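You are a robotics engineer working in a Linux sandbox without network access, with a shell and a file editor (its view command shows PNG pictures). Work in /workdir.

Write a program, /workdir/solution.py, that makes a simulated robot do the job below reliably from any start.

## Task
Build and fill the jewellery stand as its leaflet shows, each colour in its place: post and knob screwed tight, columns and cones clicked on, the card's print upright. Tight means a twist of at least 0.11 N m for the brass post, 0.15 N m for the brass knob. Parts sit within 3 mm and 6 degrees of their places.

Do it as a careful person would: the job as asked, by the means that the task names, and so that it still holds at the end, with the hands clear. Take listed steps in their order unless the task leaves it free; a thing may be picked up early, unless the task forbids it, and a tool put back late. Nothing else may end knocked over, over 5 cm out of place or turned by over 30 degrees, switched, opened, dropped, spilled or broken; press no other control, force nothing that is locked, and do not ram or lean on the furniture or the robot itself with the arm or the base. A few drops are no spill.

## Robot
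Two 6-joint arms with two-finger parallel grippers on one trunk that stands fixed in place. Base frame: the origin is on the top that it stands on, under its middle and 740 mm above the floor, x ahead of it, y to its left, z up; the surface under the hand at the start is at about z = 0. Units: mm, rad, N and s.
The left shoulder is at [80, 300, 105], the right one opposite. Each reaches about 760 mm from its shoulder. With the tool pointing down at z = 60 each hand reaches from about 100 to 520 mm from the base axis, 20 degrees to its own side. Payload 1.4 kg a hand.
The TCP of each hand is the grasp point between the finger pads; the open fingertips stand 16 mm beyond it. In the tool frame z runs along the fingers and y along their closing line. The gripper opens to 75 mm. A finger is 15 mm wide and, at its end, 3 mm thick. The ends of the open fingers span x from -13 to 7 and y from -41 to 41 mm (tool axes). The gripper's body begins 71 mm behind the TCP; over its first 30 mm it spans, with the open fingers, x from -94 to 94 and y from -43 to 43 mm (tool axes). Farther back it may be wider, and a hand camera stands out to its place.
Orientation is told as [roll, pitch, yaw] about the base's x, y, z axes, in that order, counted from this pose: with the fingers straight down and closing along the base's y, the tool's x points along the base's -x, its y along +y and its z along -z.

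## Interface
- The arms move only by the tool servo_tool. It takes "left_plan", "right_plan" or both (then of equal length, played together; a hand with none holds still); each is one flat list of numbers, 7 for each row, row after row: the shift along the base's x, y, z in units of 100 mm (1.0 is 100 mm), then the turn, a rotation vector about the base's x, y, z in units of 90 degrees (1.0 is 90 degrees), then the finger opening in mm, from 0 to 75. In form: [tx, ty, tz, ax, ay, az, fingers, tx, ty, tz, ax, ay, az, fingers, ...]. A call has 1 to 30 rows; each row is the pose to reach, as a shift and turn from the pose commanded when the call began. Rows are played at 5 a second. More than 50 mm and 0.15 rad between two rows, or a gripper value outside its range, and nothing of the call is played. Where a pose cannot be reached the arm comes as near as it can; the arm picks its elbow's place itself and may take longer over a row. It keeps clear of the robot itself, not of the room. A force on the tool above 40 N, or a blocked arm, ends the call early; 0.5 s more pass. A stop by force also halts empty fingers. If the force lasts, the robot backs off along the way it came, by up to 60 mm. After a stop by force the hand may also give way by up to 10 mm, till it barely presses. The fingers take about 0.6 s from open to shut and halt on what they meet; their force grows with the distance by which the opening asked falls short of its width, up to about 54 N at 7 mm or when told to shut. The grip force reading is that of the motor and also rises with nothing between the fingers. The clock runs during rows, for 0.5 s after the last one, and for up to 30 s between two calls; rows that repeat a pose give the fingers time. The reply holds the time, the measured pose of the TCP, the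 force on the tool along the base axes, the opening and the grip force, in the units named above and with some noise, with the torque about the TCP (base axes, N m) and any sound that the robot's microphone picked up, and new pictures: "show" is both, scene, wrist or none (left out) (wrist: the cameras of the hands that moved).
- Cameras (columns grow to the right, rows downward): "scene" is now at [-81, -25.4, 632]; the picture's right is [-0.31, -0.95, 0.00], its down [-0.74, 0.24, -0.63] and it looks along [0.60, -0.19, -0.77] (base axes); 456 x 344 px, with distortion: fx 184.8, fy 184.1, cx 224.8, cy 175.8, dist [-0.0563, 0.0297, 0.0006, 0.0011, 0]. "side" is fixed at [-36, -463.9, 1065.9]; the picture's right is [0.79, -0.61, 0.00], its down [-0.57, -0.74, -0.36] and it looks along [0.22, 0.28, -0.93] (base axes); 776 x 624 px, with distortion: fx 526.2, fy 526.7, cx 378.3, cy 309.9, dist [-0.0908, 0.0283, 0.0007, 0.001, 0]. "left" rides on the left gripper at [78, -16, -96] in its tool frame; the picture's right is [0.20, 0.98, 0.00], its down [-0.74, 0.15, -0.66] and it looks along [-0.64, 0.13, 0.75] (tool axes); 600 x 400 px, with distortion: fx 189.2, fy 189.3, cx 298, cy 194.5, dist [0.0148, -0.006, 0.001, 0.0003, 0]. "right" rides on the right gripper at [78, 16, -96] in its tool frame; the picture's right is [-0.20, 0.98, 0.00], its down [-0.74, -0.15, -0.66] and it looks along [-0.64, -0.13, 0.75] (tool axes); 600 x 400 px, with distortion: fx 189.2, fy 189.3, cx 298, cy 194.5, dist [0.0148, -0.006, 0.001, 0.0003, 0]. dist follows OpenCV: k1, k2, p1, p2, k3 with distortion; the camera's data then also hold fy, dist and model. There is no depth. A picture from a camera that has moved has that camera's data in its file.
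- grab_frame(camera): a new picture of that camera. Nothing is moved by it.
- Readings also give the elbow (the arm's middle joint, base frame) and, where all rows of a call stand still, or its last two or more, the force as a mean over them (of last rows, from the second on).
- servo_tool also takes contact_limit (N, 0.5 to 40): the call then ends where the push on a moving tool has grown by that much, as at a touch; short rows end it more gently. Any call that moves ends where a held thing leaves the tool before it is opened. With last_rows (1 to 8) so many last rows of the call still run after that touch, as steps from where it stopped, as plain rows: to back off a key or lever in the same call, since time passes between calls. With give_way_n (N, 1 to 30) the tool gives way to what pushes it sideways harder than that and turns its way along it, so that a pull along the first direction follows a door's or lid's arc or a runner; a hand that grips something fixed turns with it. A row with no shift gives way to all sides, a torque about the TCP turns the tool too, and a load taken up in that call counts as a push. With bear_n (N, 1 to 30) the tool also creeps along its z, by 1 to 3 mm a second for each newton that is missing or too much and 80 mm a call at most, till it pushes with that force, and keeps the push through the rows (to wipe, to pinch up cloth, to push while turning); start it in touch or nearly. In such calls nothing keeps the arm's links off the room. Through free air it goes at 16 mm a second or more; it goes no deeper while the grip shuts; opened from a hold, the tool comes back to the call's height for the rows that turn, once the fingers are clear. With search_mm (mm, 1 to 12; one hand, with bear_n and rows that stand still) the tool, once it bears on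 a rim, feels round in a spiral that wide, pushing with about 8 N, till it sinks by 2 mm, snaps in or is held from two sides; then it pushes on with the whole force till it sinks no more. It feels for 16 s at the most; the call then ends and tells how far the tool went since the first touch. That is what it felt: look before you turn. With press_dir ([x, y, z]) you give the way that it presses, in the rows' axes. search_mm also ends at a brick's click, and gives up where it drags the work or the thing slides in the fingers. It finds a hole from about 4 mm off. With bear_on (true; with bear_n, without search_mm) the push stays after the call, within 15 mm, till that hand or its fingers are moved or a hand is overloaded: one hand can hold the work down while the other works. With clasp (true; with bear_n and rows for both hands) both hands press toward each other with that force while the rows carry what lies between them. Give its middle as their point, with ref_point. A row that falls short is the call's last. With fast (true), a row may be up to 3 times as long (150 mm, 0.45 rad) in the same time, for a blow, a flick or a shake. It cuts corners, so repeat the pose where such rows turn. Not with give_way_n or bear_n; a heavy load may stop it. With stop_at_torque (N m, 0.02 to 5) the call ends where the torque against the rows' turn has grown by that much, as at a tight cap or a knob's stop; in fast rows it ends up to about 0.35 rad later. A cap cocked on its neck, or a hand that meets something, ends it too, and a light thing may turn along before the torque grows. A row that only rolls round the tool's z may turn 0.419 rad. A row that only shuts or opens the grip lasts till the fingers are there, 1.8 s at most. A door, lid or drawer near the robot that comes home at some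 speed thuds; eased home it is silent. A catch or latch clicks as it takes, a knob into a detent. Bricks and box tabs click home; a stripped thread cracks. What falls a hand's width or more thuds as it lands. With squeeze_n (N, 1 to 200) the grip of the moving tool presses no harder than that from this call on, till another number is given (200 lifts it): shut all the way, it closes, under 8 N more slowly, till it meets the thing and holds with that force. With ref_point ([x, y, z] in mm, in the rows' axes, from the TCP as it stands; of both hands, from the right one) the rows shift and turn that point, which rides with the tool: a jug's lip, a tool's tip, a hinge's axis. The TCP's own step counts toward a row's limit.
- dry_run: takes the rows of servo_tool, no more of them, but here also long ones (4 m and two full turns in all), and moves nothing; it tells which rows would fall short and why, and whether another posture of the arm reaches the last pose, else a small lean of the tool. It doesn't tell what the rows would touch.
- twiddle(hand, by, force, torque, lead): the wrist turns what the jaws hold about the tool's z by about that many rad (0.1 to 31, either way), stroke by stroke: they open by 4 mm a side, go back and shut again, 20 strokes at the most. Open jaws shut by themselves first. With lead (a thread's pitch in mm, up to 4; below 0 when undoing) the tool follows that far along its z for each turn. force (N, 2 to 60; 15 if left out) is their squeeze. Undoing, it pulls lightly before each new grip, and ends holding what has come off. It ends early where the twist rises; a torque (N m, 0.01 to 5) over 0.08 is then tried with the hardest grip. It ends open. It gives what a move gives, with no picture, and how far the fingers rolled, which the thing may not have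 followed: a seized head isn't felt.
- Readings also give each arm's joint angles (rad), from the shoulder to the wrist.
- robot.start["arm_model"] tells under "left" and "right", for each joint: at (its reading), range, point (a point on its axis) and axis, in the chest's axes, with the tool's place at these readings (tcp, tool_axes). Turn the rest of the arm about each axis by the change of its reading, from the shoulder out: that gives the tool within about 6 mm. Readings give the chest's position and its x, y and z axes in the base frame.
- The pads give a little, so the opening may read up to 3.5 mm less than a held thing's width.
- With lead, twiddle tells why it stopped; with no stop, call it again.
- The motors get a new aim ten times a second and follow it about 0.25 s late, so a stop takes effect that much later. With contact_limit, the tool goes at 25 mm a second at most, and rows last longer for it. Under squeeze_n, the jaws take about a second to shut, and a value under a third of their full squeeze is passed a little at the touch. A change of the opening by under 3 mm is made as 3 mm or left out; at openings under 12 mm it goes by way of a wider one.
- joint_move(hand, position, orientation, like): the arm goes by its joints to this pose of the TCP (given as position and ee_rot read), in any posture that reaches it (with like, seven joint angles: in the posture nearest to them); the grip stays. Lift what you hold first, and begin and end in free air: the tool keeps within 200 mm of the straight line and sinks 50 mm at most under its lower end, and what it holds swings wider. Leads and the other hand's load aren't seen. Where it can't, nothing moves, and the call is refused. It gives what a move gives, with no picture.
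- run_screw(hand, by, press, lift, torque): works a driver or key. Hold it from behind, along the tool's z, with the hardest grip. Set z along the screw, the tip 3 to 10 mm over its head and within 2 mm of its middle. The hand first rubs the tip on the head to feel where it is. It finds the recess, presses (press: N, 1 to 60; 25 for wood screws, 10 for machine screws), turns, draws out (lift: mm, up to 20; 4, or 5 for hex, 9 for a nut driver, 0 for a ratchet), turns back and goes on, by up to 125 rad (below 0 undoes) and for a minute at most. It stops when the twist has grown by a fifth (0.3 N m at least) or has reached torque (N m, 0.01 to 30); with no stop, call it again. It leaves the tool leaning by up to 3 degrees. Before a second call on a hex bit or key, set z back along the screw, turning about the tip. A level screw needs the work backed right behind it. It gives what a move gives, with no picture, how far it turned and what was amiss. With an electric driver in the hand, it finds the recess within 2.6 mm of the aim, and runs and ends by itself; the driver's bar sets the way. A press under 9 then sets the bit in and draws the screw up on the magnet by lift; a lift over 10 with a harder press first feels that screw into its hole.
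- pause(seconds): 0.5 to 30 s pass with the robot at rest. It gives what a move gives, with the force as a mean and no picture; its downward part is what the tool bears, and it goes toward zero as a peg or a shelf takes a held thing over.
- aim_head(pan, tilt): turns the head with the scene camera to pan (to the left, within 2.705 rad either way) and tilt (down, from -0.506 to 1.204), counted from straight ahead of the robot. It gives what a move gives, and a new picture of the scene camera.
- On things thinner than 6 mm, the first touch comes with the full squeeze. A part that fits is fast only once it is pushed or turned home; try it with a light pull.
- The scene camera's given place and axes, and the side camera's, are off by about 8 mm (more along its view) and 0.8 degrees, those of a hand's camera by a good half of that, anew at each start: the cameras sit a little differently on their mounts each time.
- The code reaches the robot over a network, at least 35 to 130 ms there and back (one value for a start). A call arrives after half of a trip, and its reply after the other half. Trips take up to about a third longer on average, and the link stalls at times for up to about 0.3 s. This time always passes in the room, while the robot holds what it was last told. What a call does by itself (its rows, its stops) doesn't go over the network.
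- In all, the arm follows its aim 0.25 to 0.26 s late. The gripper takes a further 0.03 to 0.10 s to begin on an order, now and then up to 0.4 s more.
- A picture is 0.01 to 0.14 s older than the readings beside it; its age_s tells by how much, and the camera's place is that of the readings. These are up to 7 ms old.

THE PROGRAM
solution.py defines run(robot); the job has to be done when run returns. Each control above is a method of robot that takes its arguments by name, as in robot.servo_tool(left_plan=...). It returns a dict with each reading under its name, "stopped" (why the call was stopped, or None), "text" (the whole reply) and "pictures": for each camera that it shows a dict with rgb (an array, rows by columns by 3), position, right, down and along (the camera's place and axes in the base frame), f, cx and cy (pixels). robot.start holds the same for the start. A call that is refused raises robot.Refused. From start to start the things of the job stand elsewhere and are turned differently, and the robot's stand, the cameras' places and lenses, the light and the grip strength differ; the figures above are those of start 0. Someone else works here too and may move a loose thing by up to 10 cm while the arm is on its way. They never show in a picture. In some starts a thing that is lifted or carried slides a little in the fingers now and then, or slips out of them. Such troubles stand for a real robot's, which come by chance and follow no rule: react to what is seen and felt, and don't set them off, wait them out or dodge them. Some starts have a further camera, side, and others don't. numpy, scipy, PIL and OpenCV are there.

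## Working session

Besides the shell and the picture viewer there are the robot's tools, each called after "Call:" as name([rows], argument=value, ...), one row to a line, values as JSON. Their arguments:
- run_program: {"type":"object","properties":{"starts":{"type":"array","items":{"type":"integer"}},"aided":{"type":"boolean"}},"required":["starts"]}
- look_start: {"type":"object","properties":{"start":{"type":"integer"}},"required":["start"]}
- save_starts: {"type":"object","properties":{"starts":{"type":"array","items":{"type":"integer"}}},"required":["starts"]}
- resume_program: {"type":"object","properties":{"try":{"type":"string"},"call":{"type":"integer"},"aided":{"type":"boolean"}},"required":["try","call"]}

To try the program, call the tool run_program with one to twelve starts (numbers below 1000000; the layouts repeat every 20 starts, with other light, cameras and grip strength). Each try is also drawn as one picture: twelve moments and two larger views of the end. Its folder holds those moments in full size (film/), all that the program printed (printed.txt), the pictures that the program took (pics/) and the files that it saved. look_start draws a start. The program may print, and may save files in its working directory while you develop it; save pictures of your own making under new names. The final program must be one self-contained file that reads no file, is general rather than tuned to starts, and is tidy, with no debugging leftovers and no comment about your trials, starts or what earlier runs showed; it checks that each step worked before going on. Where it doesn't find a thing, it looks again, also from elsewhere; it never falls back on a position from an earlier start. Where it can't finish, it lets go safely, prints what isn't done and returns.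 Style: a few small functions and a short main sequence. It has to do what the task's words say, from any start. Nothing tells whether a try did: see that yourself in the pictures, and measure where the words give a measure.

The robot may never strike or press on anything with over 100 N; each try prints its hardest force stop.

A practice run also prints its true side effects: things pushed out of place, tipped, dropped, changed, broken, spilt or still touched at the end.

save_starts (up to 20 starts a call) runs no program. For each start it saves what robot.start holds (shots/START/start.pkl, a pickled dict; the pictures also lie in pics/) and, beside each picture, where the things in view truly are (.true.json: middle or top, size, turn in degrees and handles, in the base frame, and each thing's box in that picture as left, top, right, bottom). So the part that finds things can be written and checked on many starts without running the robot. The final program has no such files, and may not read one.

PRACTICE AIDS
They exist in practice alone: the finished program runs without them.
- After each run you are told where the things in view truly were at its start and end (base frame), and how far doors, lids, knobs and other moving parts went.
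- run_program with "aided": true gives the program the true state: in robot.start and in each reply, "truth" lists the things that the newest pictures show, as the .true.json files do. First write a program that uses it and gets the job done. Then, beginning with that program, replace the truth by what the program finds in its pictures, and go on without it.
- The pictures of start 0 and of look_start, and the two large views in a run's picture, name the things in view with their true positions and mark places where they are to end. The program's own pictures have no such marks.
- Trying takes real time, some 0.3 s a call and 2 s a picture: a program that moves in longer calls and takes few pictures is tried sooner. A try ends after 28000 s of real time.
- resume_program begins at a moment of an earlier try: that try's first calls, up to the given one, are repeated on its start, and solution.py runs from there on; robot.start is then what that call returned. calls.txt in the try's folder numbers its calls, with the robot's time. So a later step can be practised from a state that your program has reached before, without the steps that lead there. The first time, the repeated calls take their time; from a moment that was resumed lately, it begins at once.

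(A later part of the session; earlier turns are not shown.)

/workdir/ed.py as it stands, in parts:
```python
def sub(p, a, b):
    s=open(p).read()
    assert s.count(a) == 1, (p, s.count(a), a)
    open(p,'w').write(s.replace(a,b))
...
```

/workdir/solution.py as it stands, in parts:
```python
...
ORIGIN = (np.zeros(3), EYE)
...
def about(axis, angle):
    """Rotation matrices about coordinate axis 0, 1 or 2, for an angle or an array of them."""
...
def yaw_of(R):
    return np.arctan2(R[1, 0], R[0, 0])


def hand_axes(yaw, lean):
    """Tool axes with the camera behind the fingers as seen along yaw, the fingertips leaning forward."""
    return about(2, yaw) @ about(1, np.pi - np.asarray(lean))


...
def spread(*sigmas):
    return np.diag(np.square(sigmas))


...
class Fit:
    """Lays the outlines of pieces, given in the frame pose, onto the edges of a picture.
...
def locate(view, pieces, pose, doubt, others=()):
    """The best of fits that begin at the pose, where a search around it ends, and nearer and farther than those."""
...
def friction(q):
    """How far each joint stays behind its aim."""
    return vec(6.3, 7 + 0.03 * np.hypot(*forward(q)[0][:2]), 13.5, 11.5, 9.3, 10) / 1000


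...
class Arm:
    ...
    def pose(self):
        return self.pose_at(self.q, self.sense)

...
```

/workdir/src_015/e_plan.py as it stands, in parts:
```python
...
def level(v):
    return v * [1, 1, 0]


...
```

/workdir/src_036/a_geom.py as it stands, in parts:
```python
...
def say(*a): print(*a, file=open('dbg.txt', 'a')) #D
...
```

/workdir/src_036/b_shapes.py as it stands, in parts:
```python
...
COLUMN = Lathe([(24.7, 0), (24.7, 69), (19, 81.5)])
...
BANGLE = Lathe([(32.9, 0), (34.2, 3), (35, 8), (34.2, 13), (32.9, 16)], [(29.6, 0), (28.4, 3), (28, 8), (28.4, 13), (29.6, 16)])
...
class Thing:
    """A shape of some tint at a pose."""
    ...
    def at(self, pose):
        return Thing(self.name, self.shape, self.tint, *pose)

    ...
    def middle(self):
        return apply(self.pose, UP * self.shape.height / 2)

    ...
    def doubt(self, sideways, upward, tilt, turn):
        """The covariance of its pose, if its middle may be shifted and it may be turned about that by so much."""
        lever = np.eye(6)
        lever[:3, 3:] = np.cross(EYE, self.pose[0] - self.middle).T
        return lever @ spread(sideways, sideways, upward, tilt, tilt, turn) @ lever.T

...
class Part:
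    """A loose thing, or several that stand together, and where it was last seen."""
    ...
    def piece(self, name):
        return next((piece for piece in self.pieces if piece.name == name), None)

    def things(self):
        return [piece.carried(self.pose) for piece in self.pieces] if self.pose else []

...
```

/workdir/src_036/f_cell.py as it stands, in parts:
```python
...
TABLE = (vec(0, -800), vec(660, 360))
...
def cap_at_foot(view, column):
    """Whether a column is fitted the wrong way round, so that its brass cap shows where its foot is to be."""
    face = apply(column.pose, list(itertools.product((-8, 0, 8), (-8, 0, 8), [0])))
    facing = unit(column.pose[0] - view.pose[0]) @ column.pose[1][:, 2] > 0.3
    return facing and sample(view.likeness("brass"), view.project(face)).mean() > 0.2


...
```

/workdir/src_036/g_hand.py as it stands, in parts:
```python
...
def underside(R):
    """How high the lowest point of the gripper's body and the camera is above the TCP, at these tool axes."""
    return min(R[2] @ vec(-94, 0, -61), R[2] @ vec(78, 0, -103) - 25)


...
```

```bash
cd /workdir && sed -n 1561,1925p solution.py
```

```text
    arm.sink(stance, np.arange(11, -17, -3), arm.held.middle)
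    cell.hover = max(cell.hover, arm.held.carried(arm.pose).top + 20)
    let_go(cell)


def set_aside(cell):
    """Stands the held part on a free spot of the table that is handy for the right arm.

    If this grip cannot turn it far enough up, it is laid crosswise, where the hand can take it either way round.
    """
    arm, things, held = cell.arm, cell.things(), cell.arm.held
    spots = np.array(list(itertools.product(np.arange(80, 460, 15), np.arange(-600, 120, 15), [0.0])))
    gaps = np.min([thing.distance(spots + UP * 5) - 30 * thing.fallen for thing in things], 0) - held.shape.radius
    strain = sum(np.abs(np.linalg.norm(spots - each.foot, axis=1) - 290) ** 2 for each in {arm, cell.right}) / 100
    costs = strain + 4 * np.maximum(45 - gaps, 0) + np.linalg.norm(spots - arm.pose[0], axis=1) / 10 + 1e4 * (gaps < 12)

    def stances(spot):
        turns = np.radians((90, 270) if resting_lean(held)[1] > 0.7 else np.arange(0, 360, 15))
        poses = [resting_pose(held, spot, yaw) for yaw in np.arctan2(*(spot - arm.foot)[1::-1]) + turns]
        return ranked(poses, stance_costs(arm, poses, 25, GRIPS[held.shape].opening, things))[:3]

    stance = cell.reach((pose for spot in ranked(spots, costs / 100) for pose in stances(spot)), 25, show="wrist")
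    sight_held(cell, arm.view())
    put_down(cell, level(apply(stance, held.middle)), heading(stance[1])[0])


# ---------------------------------------------------------------- the leaflet's steps

THREAD, CLICK = "thread", "click"
PUSHES = (15, 21, 27, 33)    # N, tried in turn till a part clicks
# Where to try, forward and to the left, till a part goes onto its peg.
NUDGES = [(0, 0), (0, 0), (-1.5, 0), (1.5, 0), (0, 1.5), (0, -1.5), (0, 0), (-3, 0), (3, 0),
          (-1.5, 2), (1.5, -2), (1.5, 2), (-1.5, -2), (-4.5, 0), (4.5, 0)]
# How much nearer to the camera than their outlines show the parts are when held.
NEARER = {"post": 1.2, "dish": 0.5, "knob": 2.5, "cone": -0.5, "card": 1, "blue bangle": 0.4, "white bangle": -0.7,
          "green bangle": 1, "gold ring": -1.2, "pink ring": -1.2, "teal ring": -1.2}


class Step:
    """A part and its place on the base.

    peg is the height of what it goes over there, and rest how high it stays till its fastening is made.
    """

    def __init__(self, name, place, peg, rest=0.0, fastening=None):
        self.piece = next(part.piece(name) for part in kit() if part.piece(name)).at((place, EYE))
        self.peg, self.rise, self.rest, self.fastening = peg, peg + 12, rest, fastening
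        self.play = {BANGLE: 2.0, RING: 4.4}.get(self.piece.shape, 2.5)    # mm that it may seem off; a cone centres a ring
        self.offsets, self.weights = [], []    # how far aside it has been seen since it was put, and how well
        self.lead = np.zeros(3)    # how far aside it is aimed

    @property
    def off(self):
        return np.average(self.offsets, 0, self.weights) if self.offsets else np.zeros(3)


def leaflet_steps():
    steps = [Step("post", POST_PLACE, 11.4, 3.9, THREAD), Step("dish", POST_PLACE + UP * 90.3, 16),
             Step("knob", POST_PLACE + UP * 92.6, 11.3, 6, THREAD)]
    steps += [Step("column", place, 21, 3, CLICK) for place in COLUMN_PLACES]
    for height, colours in ((0, ("red", "blue")), (16, ("yellow", "white")), (32, ("green", "purple"))):
        steps += [Step(colour + " bangle", place + UP * height, 81.5 - height) for colour, place in zip(colours, COLUMN_PLACES)]
    steps += [Step("cone", place, 10, 2.5, CLICK) for place in CONE_PLACES]
    steps += [Step(colour + " ring", place + UP * 10.5, 33.5) for colour, place in zip(("gold", "pink", "teal"), CONE_PLACES)]
    return steps + [Step("card", CARD_PLACE, 11)]


def fetch(cell, step):
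    """Gets the part into the right hand, by way of the table if its first grip does not suit its place.

    Returns the tool poses that put it there.
    """
    for _ in range(10):
        if not cell.arm.held:
            pick(cell, step, cell.find(step.piece.name))
            continue
        stances = cell.arm is cell.right and ways_to_stand(cell, compose(cell.gauge.base, step.piece.pose), step.rise)
        if stances and not (step.fastening and abs(heading(stances[0][1])[1] - BEST_LEAN) > 0.45):
            return stances
        set_aside(cell)
    raise Trouble(f"no grip on the {step.piece.name} suits its place")


def shifted(stance, forward_left):
    return stance[0] + about(2, heading(stance[1])[0]) @ vec(*forward_left, 0), stance[1]


def aim(cell, step, stance):
    """Corrects the tool pose that has the held part on its place, from the newest picture of both."""
    arm = cell.right
    view = arm.view()
    base = cell.sight_base(view, [arm.held.carried(arm.pose)])
    if not base:
        raise Trouble("the base is not where it was")
    sight_held(cell, view)
    stance = tool_for(arm.held, compose((base[0] + step.lead, base[1]), step.piece.pose), heading(stance[1])[0])
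    return shifted(stance, (NEARER.get(arm.held.name, 0), 0))


def stance_below(arm, stance):
    """The pose, shifted sideways to where the held part is."""
    return stance[0] + level(arm.miss(stance, arm.held.pose[0])), stance[1]


def engage(cell, step, stance):
    """Lowers the held part by sight, and here and there round that aim, till it goes onto its peg. Returns that pose."""
    arm = cell.right
    tried = stance = aim(cell, step, stance)
    for nudge in NUDGES:
        arm.slide(lifted(tried, step.peg + 5), pace=8, show="wrist")
        stance = aim(cell, step, stance)
        tried = shifted(stance, nudge)
        arm.settle(lifted(tried, step.peg + 4), arm.held.pose[0])
        height = lower(arm, tried, step.peg, step.rest)
        if arm.clicked or height < step.rest + min(0.5 * (step.peg - step.rest), 4):
            off = arm.miss(aim(cell, step, stance), arm.held.pose[0])
            if arm.clicked or np.linalg.norm(level(off)) < 5:
                return stance_below(arm, stance)
    raise Trouble(f"the {step.piece.name} does not go on")


def lay(cell, step, stance):
    """Lowers the held hoop over its cone or column. A bangle is centred by the mean of the looks from above and below."""
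    arm = cell.right
    arm.slide(lifted(aim(cell, step, stance), step.peg + 4), pace=8, show="wrist")
    stance = aim(cell, step, stance)
    arm.settle(lifted(stance, step.peg + 3), arm.held.pose[0], 1.5)
    height = lower(arm, stance, step.peg, 0)
    if height > 8:
        raise Trouble(f"the {step.piece.name} does not go down")
    if step.piece.shape is BANGLE:
        arm.slide(lifted(stance, height + 3), pace=8, show="wrist")
        change = difference(aim(cell, step, stance), stance)
        stance = lifted(nudged(stance, change * [1, 1, 0, 1, 1, 1] / 2), height + 2)
        arm.settle(stance, arm.held.pose[0], 1.5)
        arm.trim(stance, arm.held.pose[0])


def slot_in(cell, step, stance):
    """Dips the held card's far corner into the slot, draws it against the slot's end, and there levels and lowers it."""
    arm, dip = cell.right, about(1, 0.12)
    stance = aim(cell, step, stance)
    for sideways in (0, 0, 1.5, -1.5, 0, 3, -3):
        arm.slide(lifted(stance, step.peg + 8), pace=8, show="wrist")
        stance, foot = aim(cell, step, stance), arm.held.pose[0]
        dipped = shifted(compose(stance, (foot - dip @ foot, dip)), (-5, sideways))
        arm.settle(lifted(dipped, step.peg + 7), foot)
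        height = arm.sink(dipped, (15, 12, 9, 6), foot)
        if height < 10:
            arm.slide(lifted(shifted(dipped, (11, -sideways)), 6), pace=3, touch=True)
            arm.slide(lifted(shifted(stance, (5, 0)), 0.5), pace=3, touch=True)
            height = lower(arm, shifted(stance_below(arm, stance), (-1, 0)), 3, 0)
        if height < 6.5:
            arm.relax()
            return arm.grip(6)    # the loose fingers steady it
    raise Trouble("the card does not go into its slot")


def click_on(arm, stance):
    """Presses the held part down, harder and harder, till it is heard to click or withstands a light pull."""
    foot = arm.held.pose[0]
    for force in PUSHES:
        if not arm.clicked:
            arm.exert(arm.joints_for(stance), point=foot, force=force)
    if not arm.clicked:
        arm.exert(arm.joints_for(stance), point=foot, force=-10)
        if arm.miss(stance, foot)[2] > 3:
            raise Trouble(f"the {arm.held.name} does not click on")
        arm.clicked = True


def put(cell, step):
    """Fetches the part and leaves it on its place, or on its thread."""
    stances = fetch(cell, step)
    stance = cell.reach(stances, step.rise, PUSHES[-2] * (step.fastening == CLICK), show="wrist")
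    if step.fastening == CLICK:
        click_on(cell.right, engage(cell, step, stance))
    else:
        {BANGLE: lay, RING: lay, CARD: slot_in}.get(step.piece.shape, engage)(cell, step, stance)
    let_go(cell)


def sight_placed(cell, step, view):
    """The fit of a part about its place in a view, or None if it is not to be seen there."""
    base = cell.sight_base(view, [step.piece.carried(cell.gauge.base)])
    if not base:
        return None
    sideways, upward = (2, 0.4) if step.piece.shape in (BANGLE, RING) else (0.5, 3)
    doubt = spread(sideways, sideways, upward, 0.01, 0.01, 0.02)
    fit = locate(view, [step.piece.at(ORIGIN)], compose(base, step.piece.pose), doubt, [t.carried(base) for t in cell.built])
    return fit if fit.share > 0.4 and fit.matched[0] > 12 else None


def read_print(view, pose):
    """How much the lines slant on a card that stands about at this pose, and how high its red title appears."""
    slant, z, x = np.meshgrid(np.arange(-0.2, 0.21, 0.01), np.arange(14, 48, 0.5), np.arange(-24, 25), indexing="ij")
    face = apply(pose, np.stack([x, 0 * x - 1.5, z + slant * x], -1))
    lines = np.log(sample(view.rgb, view.project(face)) + 10).mean(2)
    best = np.diff(lines[..., 1]).std(1).argmax()
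    redness = lines[best] @ vec(1, -1.4, 0.4)
    return slant[best, 0, 0], z[0, np.convolve(redness - redness.min(), np.ones(13), "same").argmax(), 0]


def card_in_slot(cell, step, view):
    """Whether a view from the front shows the card between the slot's rails, with its print level and upright."""
    base = cell.sight_base(view, [step.piece.carried(cell.gauge.base)])
    if not base or (apply(inverse(base), view.pose[0]) - CARD_PLACE)[1] > -50:
        return False
    near, far = ([CARD_PLACE + (x, y, z) for x in range(-15, 16, 3)] for y, z in ((-6.8, 7), (5, 11)))
    near, far = (sample(view.likeness("brass"), view.project(apply(base, rail))).mean() for rail in (near, far))
    slant, title = read_print(view, compose(base, step.piece.pose))
    if near - far < 0.4:
        return False
    cell.part_at(step.piece).pin(compose(base, (CARD_PLACE + vec(35 * slant, 0, 30 * abs(slant)), about(1, -slant))))
    return abs(slant) < 0.06 and abs(title - CARD_TITLE) < 2.6


def in_place(cell, step, raised=0.0):
    """Whether the part stands on its place, or no more than raised above it. It looks from elsewhere before it says no."""
    spot = apply(cell.gauge.base, step.piece.pose[0])
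    for turn in (None, 0.5, -0.5):
        view = cell.right.view() if turn is None else cell.look(cell.right, spot, turn, 0.3, spot[2] + 170)
        if step.piece.shape is CARD:
            if card_in_slot(cell, step, view):
                return True
        elif fit := sight_placed(cell, step, view):
            step.offsets.append(level(fit.change[:3]))
            step.weights.append(fit.matched[0])
            if np.linalg.norm(step.off) + 0.6 / len(step.offsets) < step.play and -3.5 < fit.change[2] < raised + 2.7:
                return True
    return False


def widest_stroke(cell, thing):
    """The lean and the yaws, in clockwise order, of the widest turn that the hand can make round a thing."""
    arm, foot, strokes = cell.right, thing.pose[0], []
    yaws = np.arctan2(*(foot - arm.foot)[1::-1]) + np.arange(1.65, -1.66, -0.1)
    for lean in (0, 0.1, 0.2, 0.3):
        costs = costs_on(cell, arm, thing, [GRIPS[thing.shape].tool(foot, yaw, lean) for yaw in yaws], 0)
        barred = np.r_[-1, np.flatnonzero(costs >= 100), len(yaws)]
        widest = np.argmax(np.diff(barred))
        strokes.append((lean, yaws[barred[widest] + 1:barred[widest + 1]]))
    return max(strokes, key=lambda stroke: len(stroke[1]))


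def withstands_twist(arm):
    """Twists the gripped part on in small turns. Tells whether it took well over the twist asked for plus the wrist's friction."""
    arm.relax()
    arm.grip(0, squeeze_n=200)
    (position, R), twists = arm.pose, []
    while len(twists) < 16 and all(0.16 < twist < 0.42 for twist in twists):
        q = arm.joints_for((position, about(2, heading(arm.pose[1])[0] - heading(R)[0]) @ R))
        twists.append(arm.exert(np.r_[q[:5], arm.q[5] - arm.bias[5]], torque=0.7)[arm.side + "_moment"][2])
    return twists[-1] >= 0.42 or min(twists) > 0.16 and np.mean(twists[-8:]) > 0.27


def tighten(cell, step):
    """Screws down the part that stands on its thread, stroke by stroke, till it is tight."""
    arm, grip = cell.right, GRIPS[step.piece.shape]
    thing = step.piece.carried(lifted(cell.gauge.base, step.rest))
    lean, yaws = widest_stroke(cell, thing)
    if len(yaws) < 8:
        raise Trouble(f"there is no room to turn the {thing.name}")

    def stroke(foot):
        return arm.joints_for(stacked([grip.tool(foot, yaw, lean) for yaw in yaws]))

    foot, rise, arm.opening = thing.pose[0], rise_over(thing) + 6, grip.opening
    poses, costs = grips_on(cell, arm, thing, rise)
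    arm.slide(cell.reach(ranked(poses, costs.ravel()), rise), pace=10)
    for _ in range(900 // len(yaws)):
        arm.follow(stroke(foot)[np.argmin(np.abs(stroke(foot) - arm.q).sum(1))::-1], show="wrist")
        fit = sight_placed(cell, step, arm.view())
        foot = fit.pose[0] if fit else foot
        arm.settle(grip.tool(foot, yaws[0], lean), within=1.2)
        arm.grip(0, squeeze_n=28)
        if abs(arm.width - grip.width) > 4.5:
            arm.grip(grip.opening)
            raise Trouble(f"the fingers have not got the {thing.name}")
        stopped = arm.follow(stroke(foot - UP * 1.5)[1:], touch=True, stop_at_torque=0.15)["stopped"]
        tight = (stopped or not fit or fit.change[2] < 1.2) and withstands_twist(arm)
        arm.relax()
        arm.grip(grip.opening)
        if tight:
            return cell.withdraw(show="wrist")
    raise Trouble(f"the {thing.name} does not get tight")


def assemble(cell, step):
    """Does one step of the leaflet, or what an earlier attempt has left of it."""
    loose, part = step.rest * (step.fastening == THREAD), cell.part_at(step.piece)
    if not (part and (part.fast or in_place(cell, step, loose))):
        step.offsets, step.weights = [], []
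        put(cell, step)
        if not in_place(cell, step, loose):
            step.play, step.lead = step.play + 0.15, np.clip(step.lead - step.off / 2, -1.5, 1.5)
            raise Trouble(f"the {step.piece.name} is not on its place")
    if step.fastening == THREAD:
        tighten(cell, step)
        cell.part_at(step.piece).fast = True
        if not in_place(cell, step):
            raise Trouble(f"the {step.piece.name} is not screwed right down")
    cell.loose.remove(cell.part_at(step.piece))
    cell.built.append(step.piece)


# ---------------------------------------------------------------- the job

def back_off(cell):
    """Stops pushing, notices a part that has slipped out or clicked on, opens a hand that holds no loose part and lifts it."""
    arm = cell.arm
    arm.relax()
    if arm.held and (arm.clicked or arm.width < 0.8):
        cell.give_back(arm, dropped=not arm.clicked)
    if not arm.held and arm.opening == 0:
        arm.grip(min(arm.width + 20, 75))
    cell.withdraw()


def recover(cell):
    """After trouble, gets the hand clear, makes sure of the base and sets down what the hand holds."""
    arm = cell.arm
    arm.shunned += [arm.stance] if arm.stance else []
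    back_off(cell)
    if arm is cell.right and cell.gauge.base:
        cell.check_base()
    if arm.held and arm.held.shape is not CARD:
        set_aside(cell)


def persist(cell, action, *arguments, attempts=7):
    """Does an action, and again after trouble."""
    for attempt in range(attempts):
        try:
            if attempt:
                recover(cell)
            return action(cell, *arguments)
        except (Trouble, cell.robot.Refused) as trouble:
            reason = str(trouble)
    raise Trouble(reason)


def finish(cell):
    """Leaves the hands empty and clear of the work."""
    back_off(cell)
    if cell.arm.held:
        set_aside(cell)
    cell.park()


def run(robot):
    cell, steps = Cell(robot), leaflet_steps()
    try:
        persist(cell, Cell.survey, attempts=3)
        while steps:
            persist(cell, assemble, steps[0])
            steps.pop(0)
    except Trouble as trouble:
        print(f"Stopped: {trouble}. Not done: {', '.join(step.piece.name for step in steps)}.")
    with contextlib.suppress(Trouble):
        persist(cell, finish, attempts=3)
```

```bash
cd /workdir && cat ed.py; cat src/z_main.py | sed -n 25,50p; awk 'length>126 {print FILENAME": "FNR": "length": "$0}' src/*.py | grep -v '#D$'
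```

```text
def sub(p, a, b):
    s=open(p).read()
    assert s.count(a) == 1, (p, s.count(a), a)
    open(p,'w').write(s.replace(a,b))
def between(p, a, b, new):
    s=open(p).read(); i=s.index(a); j=s.index(b, i) if b else len(s)
    open(p,'w').write(s[:i]+new+s[j:])
        set_aside(cell)


def persist(cell, action, *arguments, attempts=7):
    """Does an action, and again after trouble."""
    for attempt in range(attempts):
        try:
            if attempt:
                recover(cell)
            return action(cell, *arguments)
        except (Trouble, cell.robot.Refused) as trouble:
            say("TROUBLE", repr(trouble)[:300], "t%.0f" % cell.arm.reply["time"]) #D
            reason = str(trouble)
    raise Trouble(reason)


def finish(cell):
    """Leaves the hands empty and clear of the work."""
    back_off(cell)
    if cell.arm.held:
        set_aside(cell)
    cell.park()


def run(robot):
    cell, steps = Cell(robot), leaflet_steps()
src/b_shapes.py: 44: 141:             a = facing + np.linspace(0, 2 * np.pi, max(10 if r > 5 or not self.bore.size else 40, int(2 * np.pi * r / step)), endpoint=False)
src/b_shapes.py: 144: 128: BANGLE = Lathe([(32.9, 0), (34.2, 3), (35, 8), (34.2, 13), (32.9, 16)], [(29.6, 0), (28.4, 3), (28, 8), (28.4, 13), (29.6, 16)])
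src/b_shapes.py: 150: 129: TILTS = {POST: [1.57], DISH: [1.4, np.pi], KNOB: [1.4, np.pi], COLUMN: [1.57, np.pi], BANGLE: [1.57], CONE: [1.89], RING: [1.57]}
src/b_shapes.py: 151: 128: ASLANT = {POST: [1.3, 1.85], DISH: [0.4, 2.7], KNOB: [0.8, 2.1], COLUMN: [1.1, 2], BANGLE: [0.4], CONE: [1.2, 2.4], RING: [0.7]}
src/e_plan.py: 59: 128:     costs = ((changes / [0.6, 0.2, 50]) ** 2).sum(1) + np.maximum(75 - np.linalg.norm(level(passing - arm.foot), axis=1), 0) / 2
src/f_cell.py: 16: 131:         things += [Thing("plate", Block(72, 200, 0, 4), None, foot), Thing("shoulder", Lathe([(42, 0), (42, 130)]), "black", foot)]
src/f_cell.py: 55: 128:         part = Part(thing.at(ORIGIN), pose=(level(thing.middle) if dropped else thing.pose[0], about(2, yaw_of(thing.pose[1]))))
src/f_cell.py: 189: 128:             yield Fit(view, part.pieces, (position, about(2, turn) @ R), spread(4, 4, 1, 0.004, 0.004, 0.08), self.things(part))
src/f_cell.py: 196: 127:             fit = locate(view, [piece], pose, piece.at(pose).doubt(4, 1.5, 0.03 * piece.at(pose).fallen + 0.004, 0.08), others)
src/f_cell.py: 215: 127:         if (np.clip(thing.middle[:2], *TABLE) != thing.middle[:2]).any() or thing.shape is COLUMN and cap_at_foot(view, thing):
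src/g_hand.py: 77: 128:     free = [lean for lean, R in zip(leans, hand_axes(0, leans)) if underside(R) > (points @ R[2]).min() + 4 and abs(lean) < 1.2]
src/h_steps.py: 38: 128:         steps += [Step(colour + " bangle", place + UP * height, 81.5 - height) for colour, place in zip(colours, COLUMN_PLACES)]
src/h_steps.py: 238: 131:     """Twists the gripped part on in small turns. Tells whether it took well over the twist asked for plus the wrist's friction."""
src/z_main.py: 6: 127:     """Stops pushing, notices a part that has slipped out or clicked on, opens a hand that holds no loose part and lifts it."""
```

```bash
cd /workdir && python3 - <<'EOF'
from ed import sub
sub('src/z_main.py', '''        except (Trouble, cell.robot.Refused) as trouble:
            say("TROUBLE", repr(trouble)[:300], "t%.0f" % cell.arm.reply["time"]) #D
            reason = str(trouble)
''', '''        except (Trouble, ValueError, cell.robot.Refused) as trouble:    # a pose out of reach can end in a ValueError
            say("TROUBLE", repr(trouble)[:300], "t%.0f" % cell.arm.reply["time"]) #D
            reason = str(trouble)
            print(f"Setback at {cell.arm.reply['time']:.0f} s: {reason}.")
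''')
sub('src/z_main.py', '"""Stops pushing, notices a part that has slipped out or clicked on, opens a hand that holds no loose part and lifts it."""',
    '"""Stops pushing, notices a part that has slipped out or clicked on, opens a hand without a loose part, and lifts it."""')
sub('src/b_shapes.py', '''            a = facing + np.linspace(0, 2 * np.pi, max(10 if r > 5 or not self.bore.size else 40, int(2 * np.pi * r / step)), endpoint=False)
''', '''            count = max(10 if r > 5 or not self.bore.size else 40, int(2 * np.pi * r / step))
            a = facing + np.linspace(0, 2 * np.pi, count, endpoint=False)
''')
sub('src/b_shapes.py', '(32.9, 16)], [(29.6, 0)', '(32.9, 16)],\n               [(29.6, 0)')
sub('src/b_shapes.py', 'COLUMN: [1.57, np.pi], BANGLE: [1.57]', 'COLUMN: [1.57, np.pi],\n         BANGLE: [1.57]')
sub('src/b_shapes.py', 'COLUMN: [1.1, 2], BANGLE: [0.4]', 'COLUMN: [1.1, 2],\n          BANGLE: [0.4]')
sub('src/e_plan.py', '''** 2).sum(1) + np.maximum(75 - np''', '''** 2).sum(1)\n    costs += np.maximum(75 - np''')
sub('src/f_cell.py', 'None, foot), Thing("shoulder"', 'None, foot),\n                   Thing("shoulder"')
sub('src/f_cell.py', '''        part = Part(thing.at(ORIGIN), pose=(level(thing.middle) if dropped else thing.pose[0], about(2, yaw_of(thing.pose[1]))))
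''', '''        position = level(thing.middle) if dropped else thing.pose[0]
        part = Part(thing.at(ORIGIN), pose=(position, about(2, yaw_of(thing.pose[1]))))
''')
sub('src/f_cell.py', '''            yield Fit(view, part.pieces, (position, about(2, turn) @ R), spread(4, 4, 1, 0.004, 0.004, 0.08), self.things(part))
''', '''            pose = (position, about(2, turn) @ R)
            yield Fit(view, part.pieces, pose, spread(4, 4, 1, 0.004, 0.004, 0.08), self.things(part))
''')
sub('src/f_cell.py', '''            fit = locate(view, [piece], pose, piece.at(pose).doubt(4, 1.5, 0.03 * piece.at(pose).fallen + 0.004, 0.08), others)
            fit.weight = 1 if min(abs(piece.at(pose).tilt - tilt) for tilt in steady) < 0.15 else 0.85
''', '''            thing = piece.at(pose)
            fit = locate(view, [piece], pose, thing.doubt(4, 1.5, 0.03 * thing.fallen + 0.004, 0.08), others)
            fit.weight = 1 if min(abs(thing.tilt - tilt) for tilt in steady) < 0.15 else 0.85
''')
sub('src/f_cell.py', '''        if (np.clip(thing.middle[:2], *TABLE) != thing.middle[:2]).any() or thing.shape is COLUMN and cap_at_foot(view, thing):
''', '''        off_table = (np.clip(thing.middle[:2], *TABLE) != thing.middle[:2]).any()
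        if off_table or (thing.shape is COLUMN and cap_at_foot(view, thing)):
''')
sub('src/g_hand.py', 'hand_axes(0, leans)) if underside(R)', 'hand_axes(0, leans))\n            if underside(R)')
sub('src/h_steps.py', '81.5 - height) for colour', '81.5 - height)\n                  for colour')
sub('src/h_steps.py', '"""Twists the gripped part on in small turns. Tells whether it took well over the twist asked for plus the wrist\'s friction."""',
    '"""Twists the gripped part on in small turns; tells whether it took well over the twist asked for plus the friction."""')
EOF
./final.sh; diff final_037.py solution.py; grep -n "reply\b" solution.py | grep -v "def \|self.reply\[" | head -20; grep -h "TROUBLE" runs/033_start6[0-2]/dbg.txt | head -5
```

```text
unused import numpy
undefined np
unused arg outline step
1935 lines; longest [(126, 1636), (125, 1762), (125, 1412), (125, 691), (125, 391), (124, 1882), (123, 1819), (123, 1791), (123, 1619), (123, 1548), (123, 1279), (123, 1255)]
158c158,159
<             a = facing + np.linspace(0, 2 * np.pi, max(10 if r > 5 or not self.bore.size else 40, int(2 * np.pi * r / step)), endpoint=False)
---
>             count = max(10 if r > 5 or not self.bore.size else 40, int(2 * np.pi * r / step))
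>             a = facing + np.linspace(0, 2 * np.pi, count, endpoint=False)
258c259,260
< BANGLE = Lathe([(32.9, 0), (34.2, 3), (35, 8), (34.2, 13), (32.9, 16)], [(29.6, 0), (28.4, 3), (28, 8), (28.4, 13), (29.6, 16)])
---
> BANGLE = Lathe([(32.9, 0), (34.2, 3), (35, 8), (34.2, 13), (32.9, 16)],
>                [(29.6, 0), (28.4, 3), (28, 8), (28.4, 13), (29.6, 16)])
264,265c266,269
< TILTS = {POST: [1.57], DISH: [1.4, np.pi], KNOB: [1.4, np.pi], COLUMN: [1.57, np.pi], BANGLE: [1.57], CONE: [1.89], RING: [1.57]}
< ASLANT = {POST: [1.3, 1.85], DISH: [0.4, 2.7], KNOB: [0.8, 2.1], COLUMN: [1.1, 2], BANGLE: [0.4], CONE: [1.2, 2.4], RING: [0.7]}
---
> TILTS = {POST: [1.57], DISH: [1.4, np.pi], KNOB: [1.4, np.pi], COLUMN: [1.57, np.pi],
>          BANGLE: [1.57], CONE: [1.89], RING: [1.57]}
> ASLANT = {POST: [1.3, 1.85], DISH: [0.4, 2.7], KNOB: [0.8, 2.1], COLUMN: [1.1, 2],
>           BANGLE: [0.4], CONE: [1.2, 2.4], RING: [0.7]}
1008c1012,1013
<     costs = ((changes / [0.6, 0.2, 50]) ** 2).sum(1) + np.maximum(75 - np.linalg.norm(level(passing - arm.foot), axis=1), 0) / 2
---
>     costs = ((changes / [0.6, 0.2, 50]) ** 2).sum(1)
>     costs += np.maximum(75 - np.linalg.norm(level(passing - arm.foot), axis=1), 0) / 2
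1045c1050,1051
<         things += [Thing("plate", Block(72, 200, 0, 4), None, foot), Thing("shoulder", Lathe([(42, 0), (42, 130)]), "black", foot)]
---
>         things += [Thing("plate", Block(72, 200, 0, 4), None, foot),
>                    Thing("shoulder", Lathe([(42, 0), (42, 130)]), "black", foot)]
1084c1090,1091
<         part = Part(thing.at(ORIGIN), pose=(level(thing.middle) if dropped else thing.pose[0], about(2, yaw_of(thing.pose[1]))))
---
>         position = level(thing.middle) if dropped else thing.pose[0]
>         part = Part(thing.at(ORIGIN), pose=(position, about(2, yaw_of(thing.pose[1]))))
1216c1223,1224
<             yield Fit(view, part.pieces, (position, about(2, turn) @ R), spread(4, 4, 1, 0.004, 0.004, 0.08), self.things(part))
---
>             pose = (position, about(2, turn) @ R)
>             yield Fit(view, part.pieces, pose, spread(4, 4, 1, 0.004, 0.004, 0.08), self.things(part))
1223,1224c1231,1233
<             fit = locate(view, [piece], pose, piece.at(pose).doubt(4, 1.5, 0.03 * piece.at(pose).fallen + 0.004, 0.08), others)
<             fit.weight = 1 if min(abs(piece.at(pose).tilt - tilt) for tilt in steady) < 0.15 else 0.85
---
>             thing = piece.at(pose)
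>             fit = locate(view, [piece], pose, thing.doubt(4, 1.5, 0.03 * thing.fallen + 0.004, 0.08), others)
>             fit.weight = 1 if min(abs(thing.tilt - tilt) for tilt in steady) < 0.15 else 0.85
1242c1251,1252
<         if (np.clip(thing.middle[:2], *TABLE) != thing.middle[:2]).any() or thing.shape is COLUMN and cap_at_foot(view, thing):
---
>         off_table = (np.clip(thing.middle[:2], *TABLE) != thing.middle[:2]).any()
>         if off_table or (thing.shape is COLUMN and cap_at_foot(view, thing)):
1396c1406,1407
<     free = [lean for lean, R in zip(leans, hand_axes(0, leans)) if underside(R) > (points @ R[2]).min() + 4 and abs(lean) < 1.2]
---
>     free = [lean for lean, R in zip(leans, hand_axes(0, leans))
>             if underside(R) > (points @ R[2]).min() + 4 and abs(lean) < 1.2]
1622c1633,1634
<         steps += [Step(colour + " bangle", place + UP * height, 81.5 - height) for colour, place in zip(colours, COLUMN_PLACES)]
---
>         steps += [Step(colour + " bangle", place + UP * height, 81.5 - height)
>                   for colour, place in zip(colours, COLUMN_PLACES)]
1807c1819
<     """Twists the gripped part on in small turns. Tells whether it took well over the twist asked for plus the wrist's friction."""
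---
>     """Twists the gripped part on in small turns; tells whether it took well over the twist asked for plus the friction."""
1870c1882
<     """Stops pushing, notices a part that has slipped out or clicked on, opens a hand that holds no loose part and lifts it."""
---
>     """Stops pushing, notices a part that has slipped out or clicked on, opens a hand without a loose part, and lifts it."""
1898c1910
<         except (Trouble, cell.robot.Refused) as trouble:
---
>         except (Trouble, ValueError, cell.robot.Refused) as trouble:    # a pose out of reach can end in a ValueError
1899a1912
>             print(f"Setback at {cell.arm.reply['time']:.0f} s: {reason}.")
720:        roll, pitch, yaw = reply[self.side + "_ee_rot"]
722:        self.read_pose = (np.array(reply[self.side + "_position"], float), R)
724:        self.width, self.reply = reply[self.side + "_grip_width"], reply
725:        self.clicked |= "snap" in reply["text"]
726:        return reply
769:            reply = self.note(self.robot.servo_tool(**self.plan(now), **wanted))
771:            if reply["stopped"] or "out of reach" in reply["text"]:
773:                if "torque" in str(reply["stopped"]):
775:                if reply["stopped"] or len(rows) > rest or np.abs(aims[-1] - self.q).max() > 0.08:
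776:                    raise Trouble(reply["stopped"] or "the arm fell short")
778:        return reply
794:        reply = self.send(aims[1:], **options)
796:            if reply[self.side + "_force"][2] > 3 * TOUCH and difference(forward(self.angles), forward(at))[2] > 6:
799:        return reply
878:        """The hand camera's picture in the last reply, or a new one."""
1105:            arm.note(self.arm.reply)
1912:            print(f"Setback at {cell.arm.reply['time']:.0f} s: {reason}.")
TROUBLE Trouble('injected') t732
TROUBLE Trouble('injected') t778
TROUBLE Trouble('the yellow bangle is not on its place') t960
TROUBLE Trouble('injected') t1581
TROUBLE Trouble('injected') t1661
```

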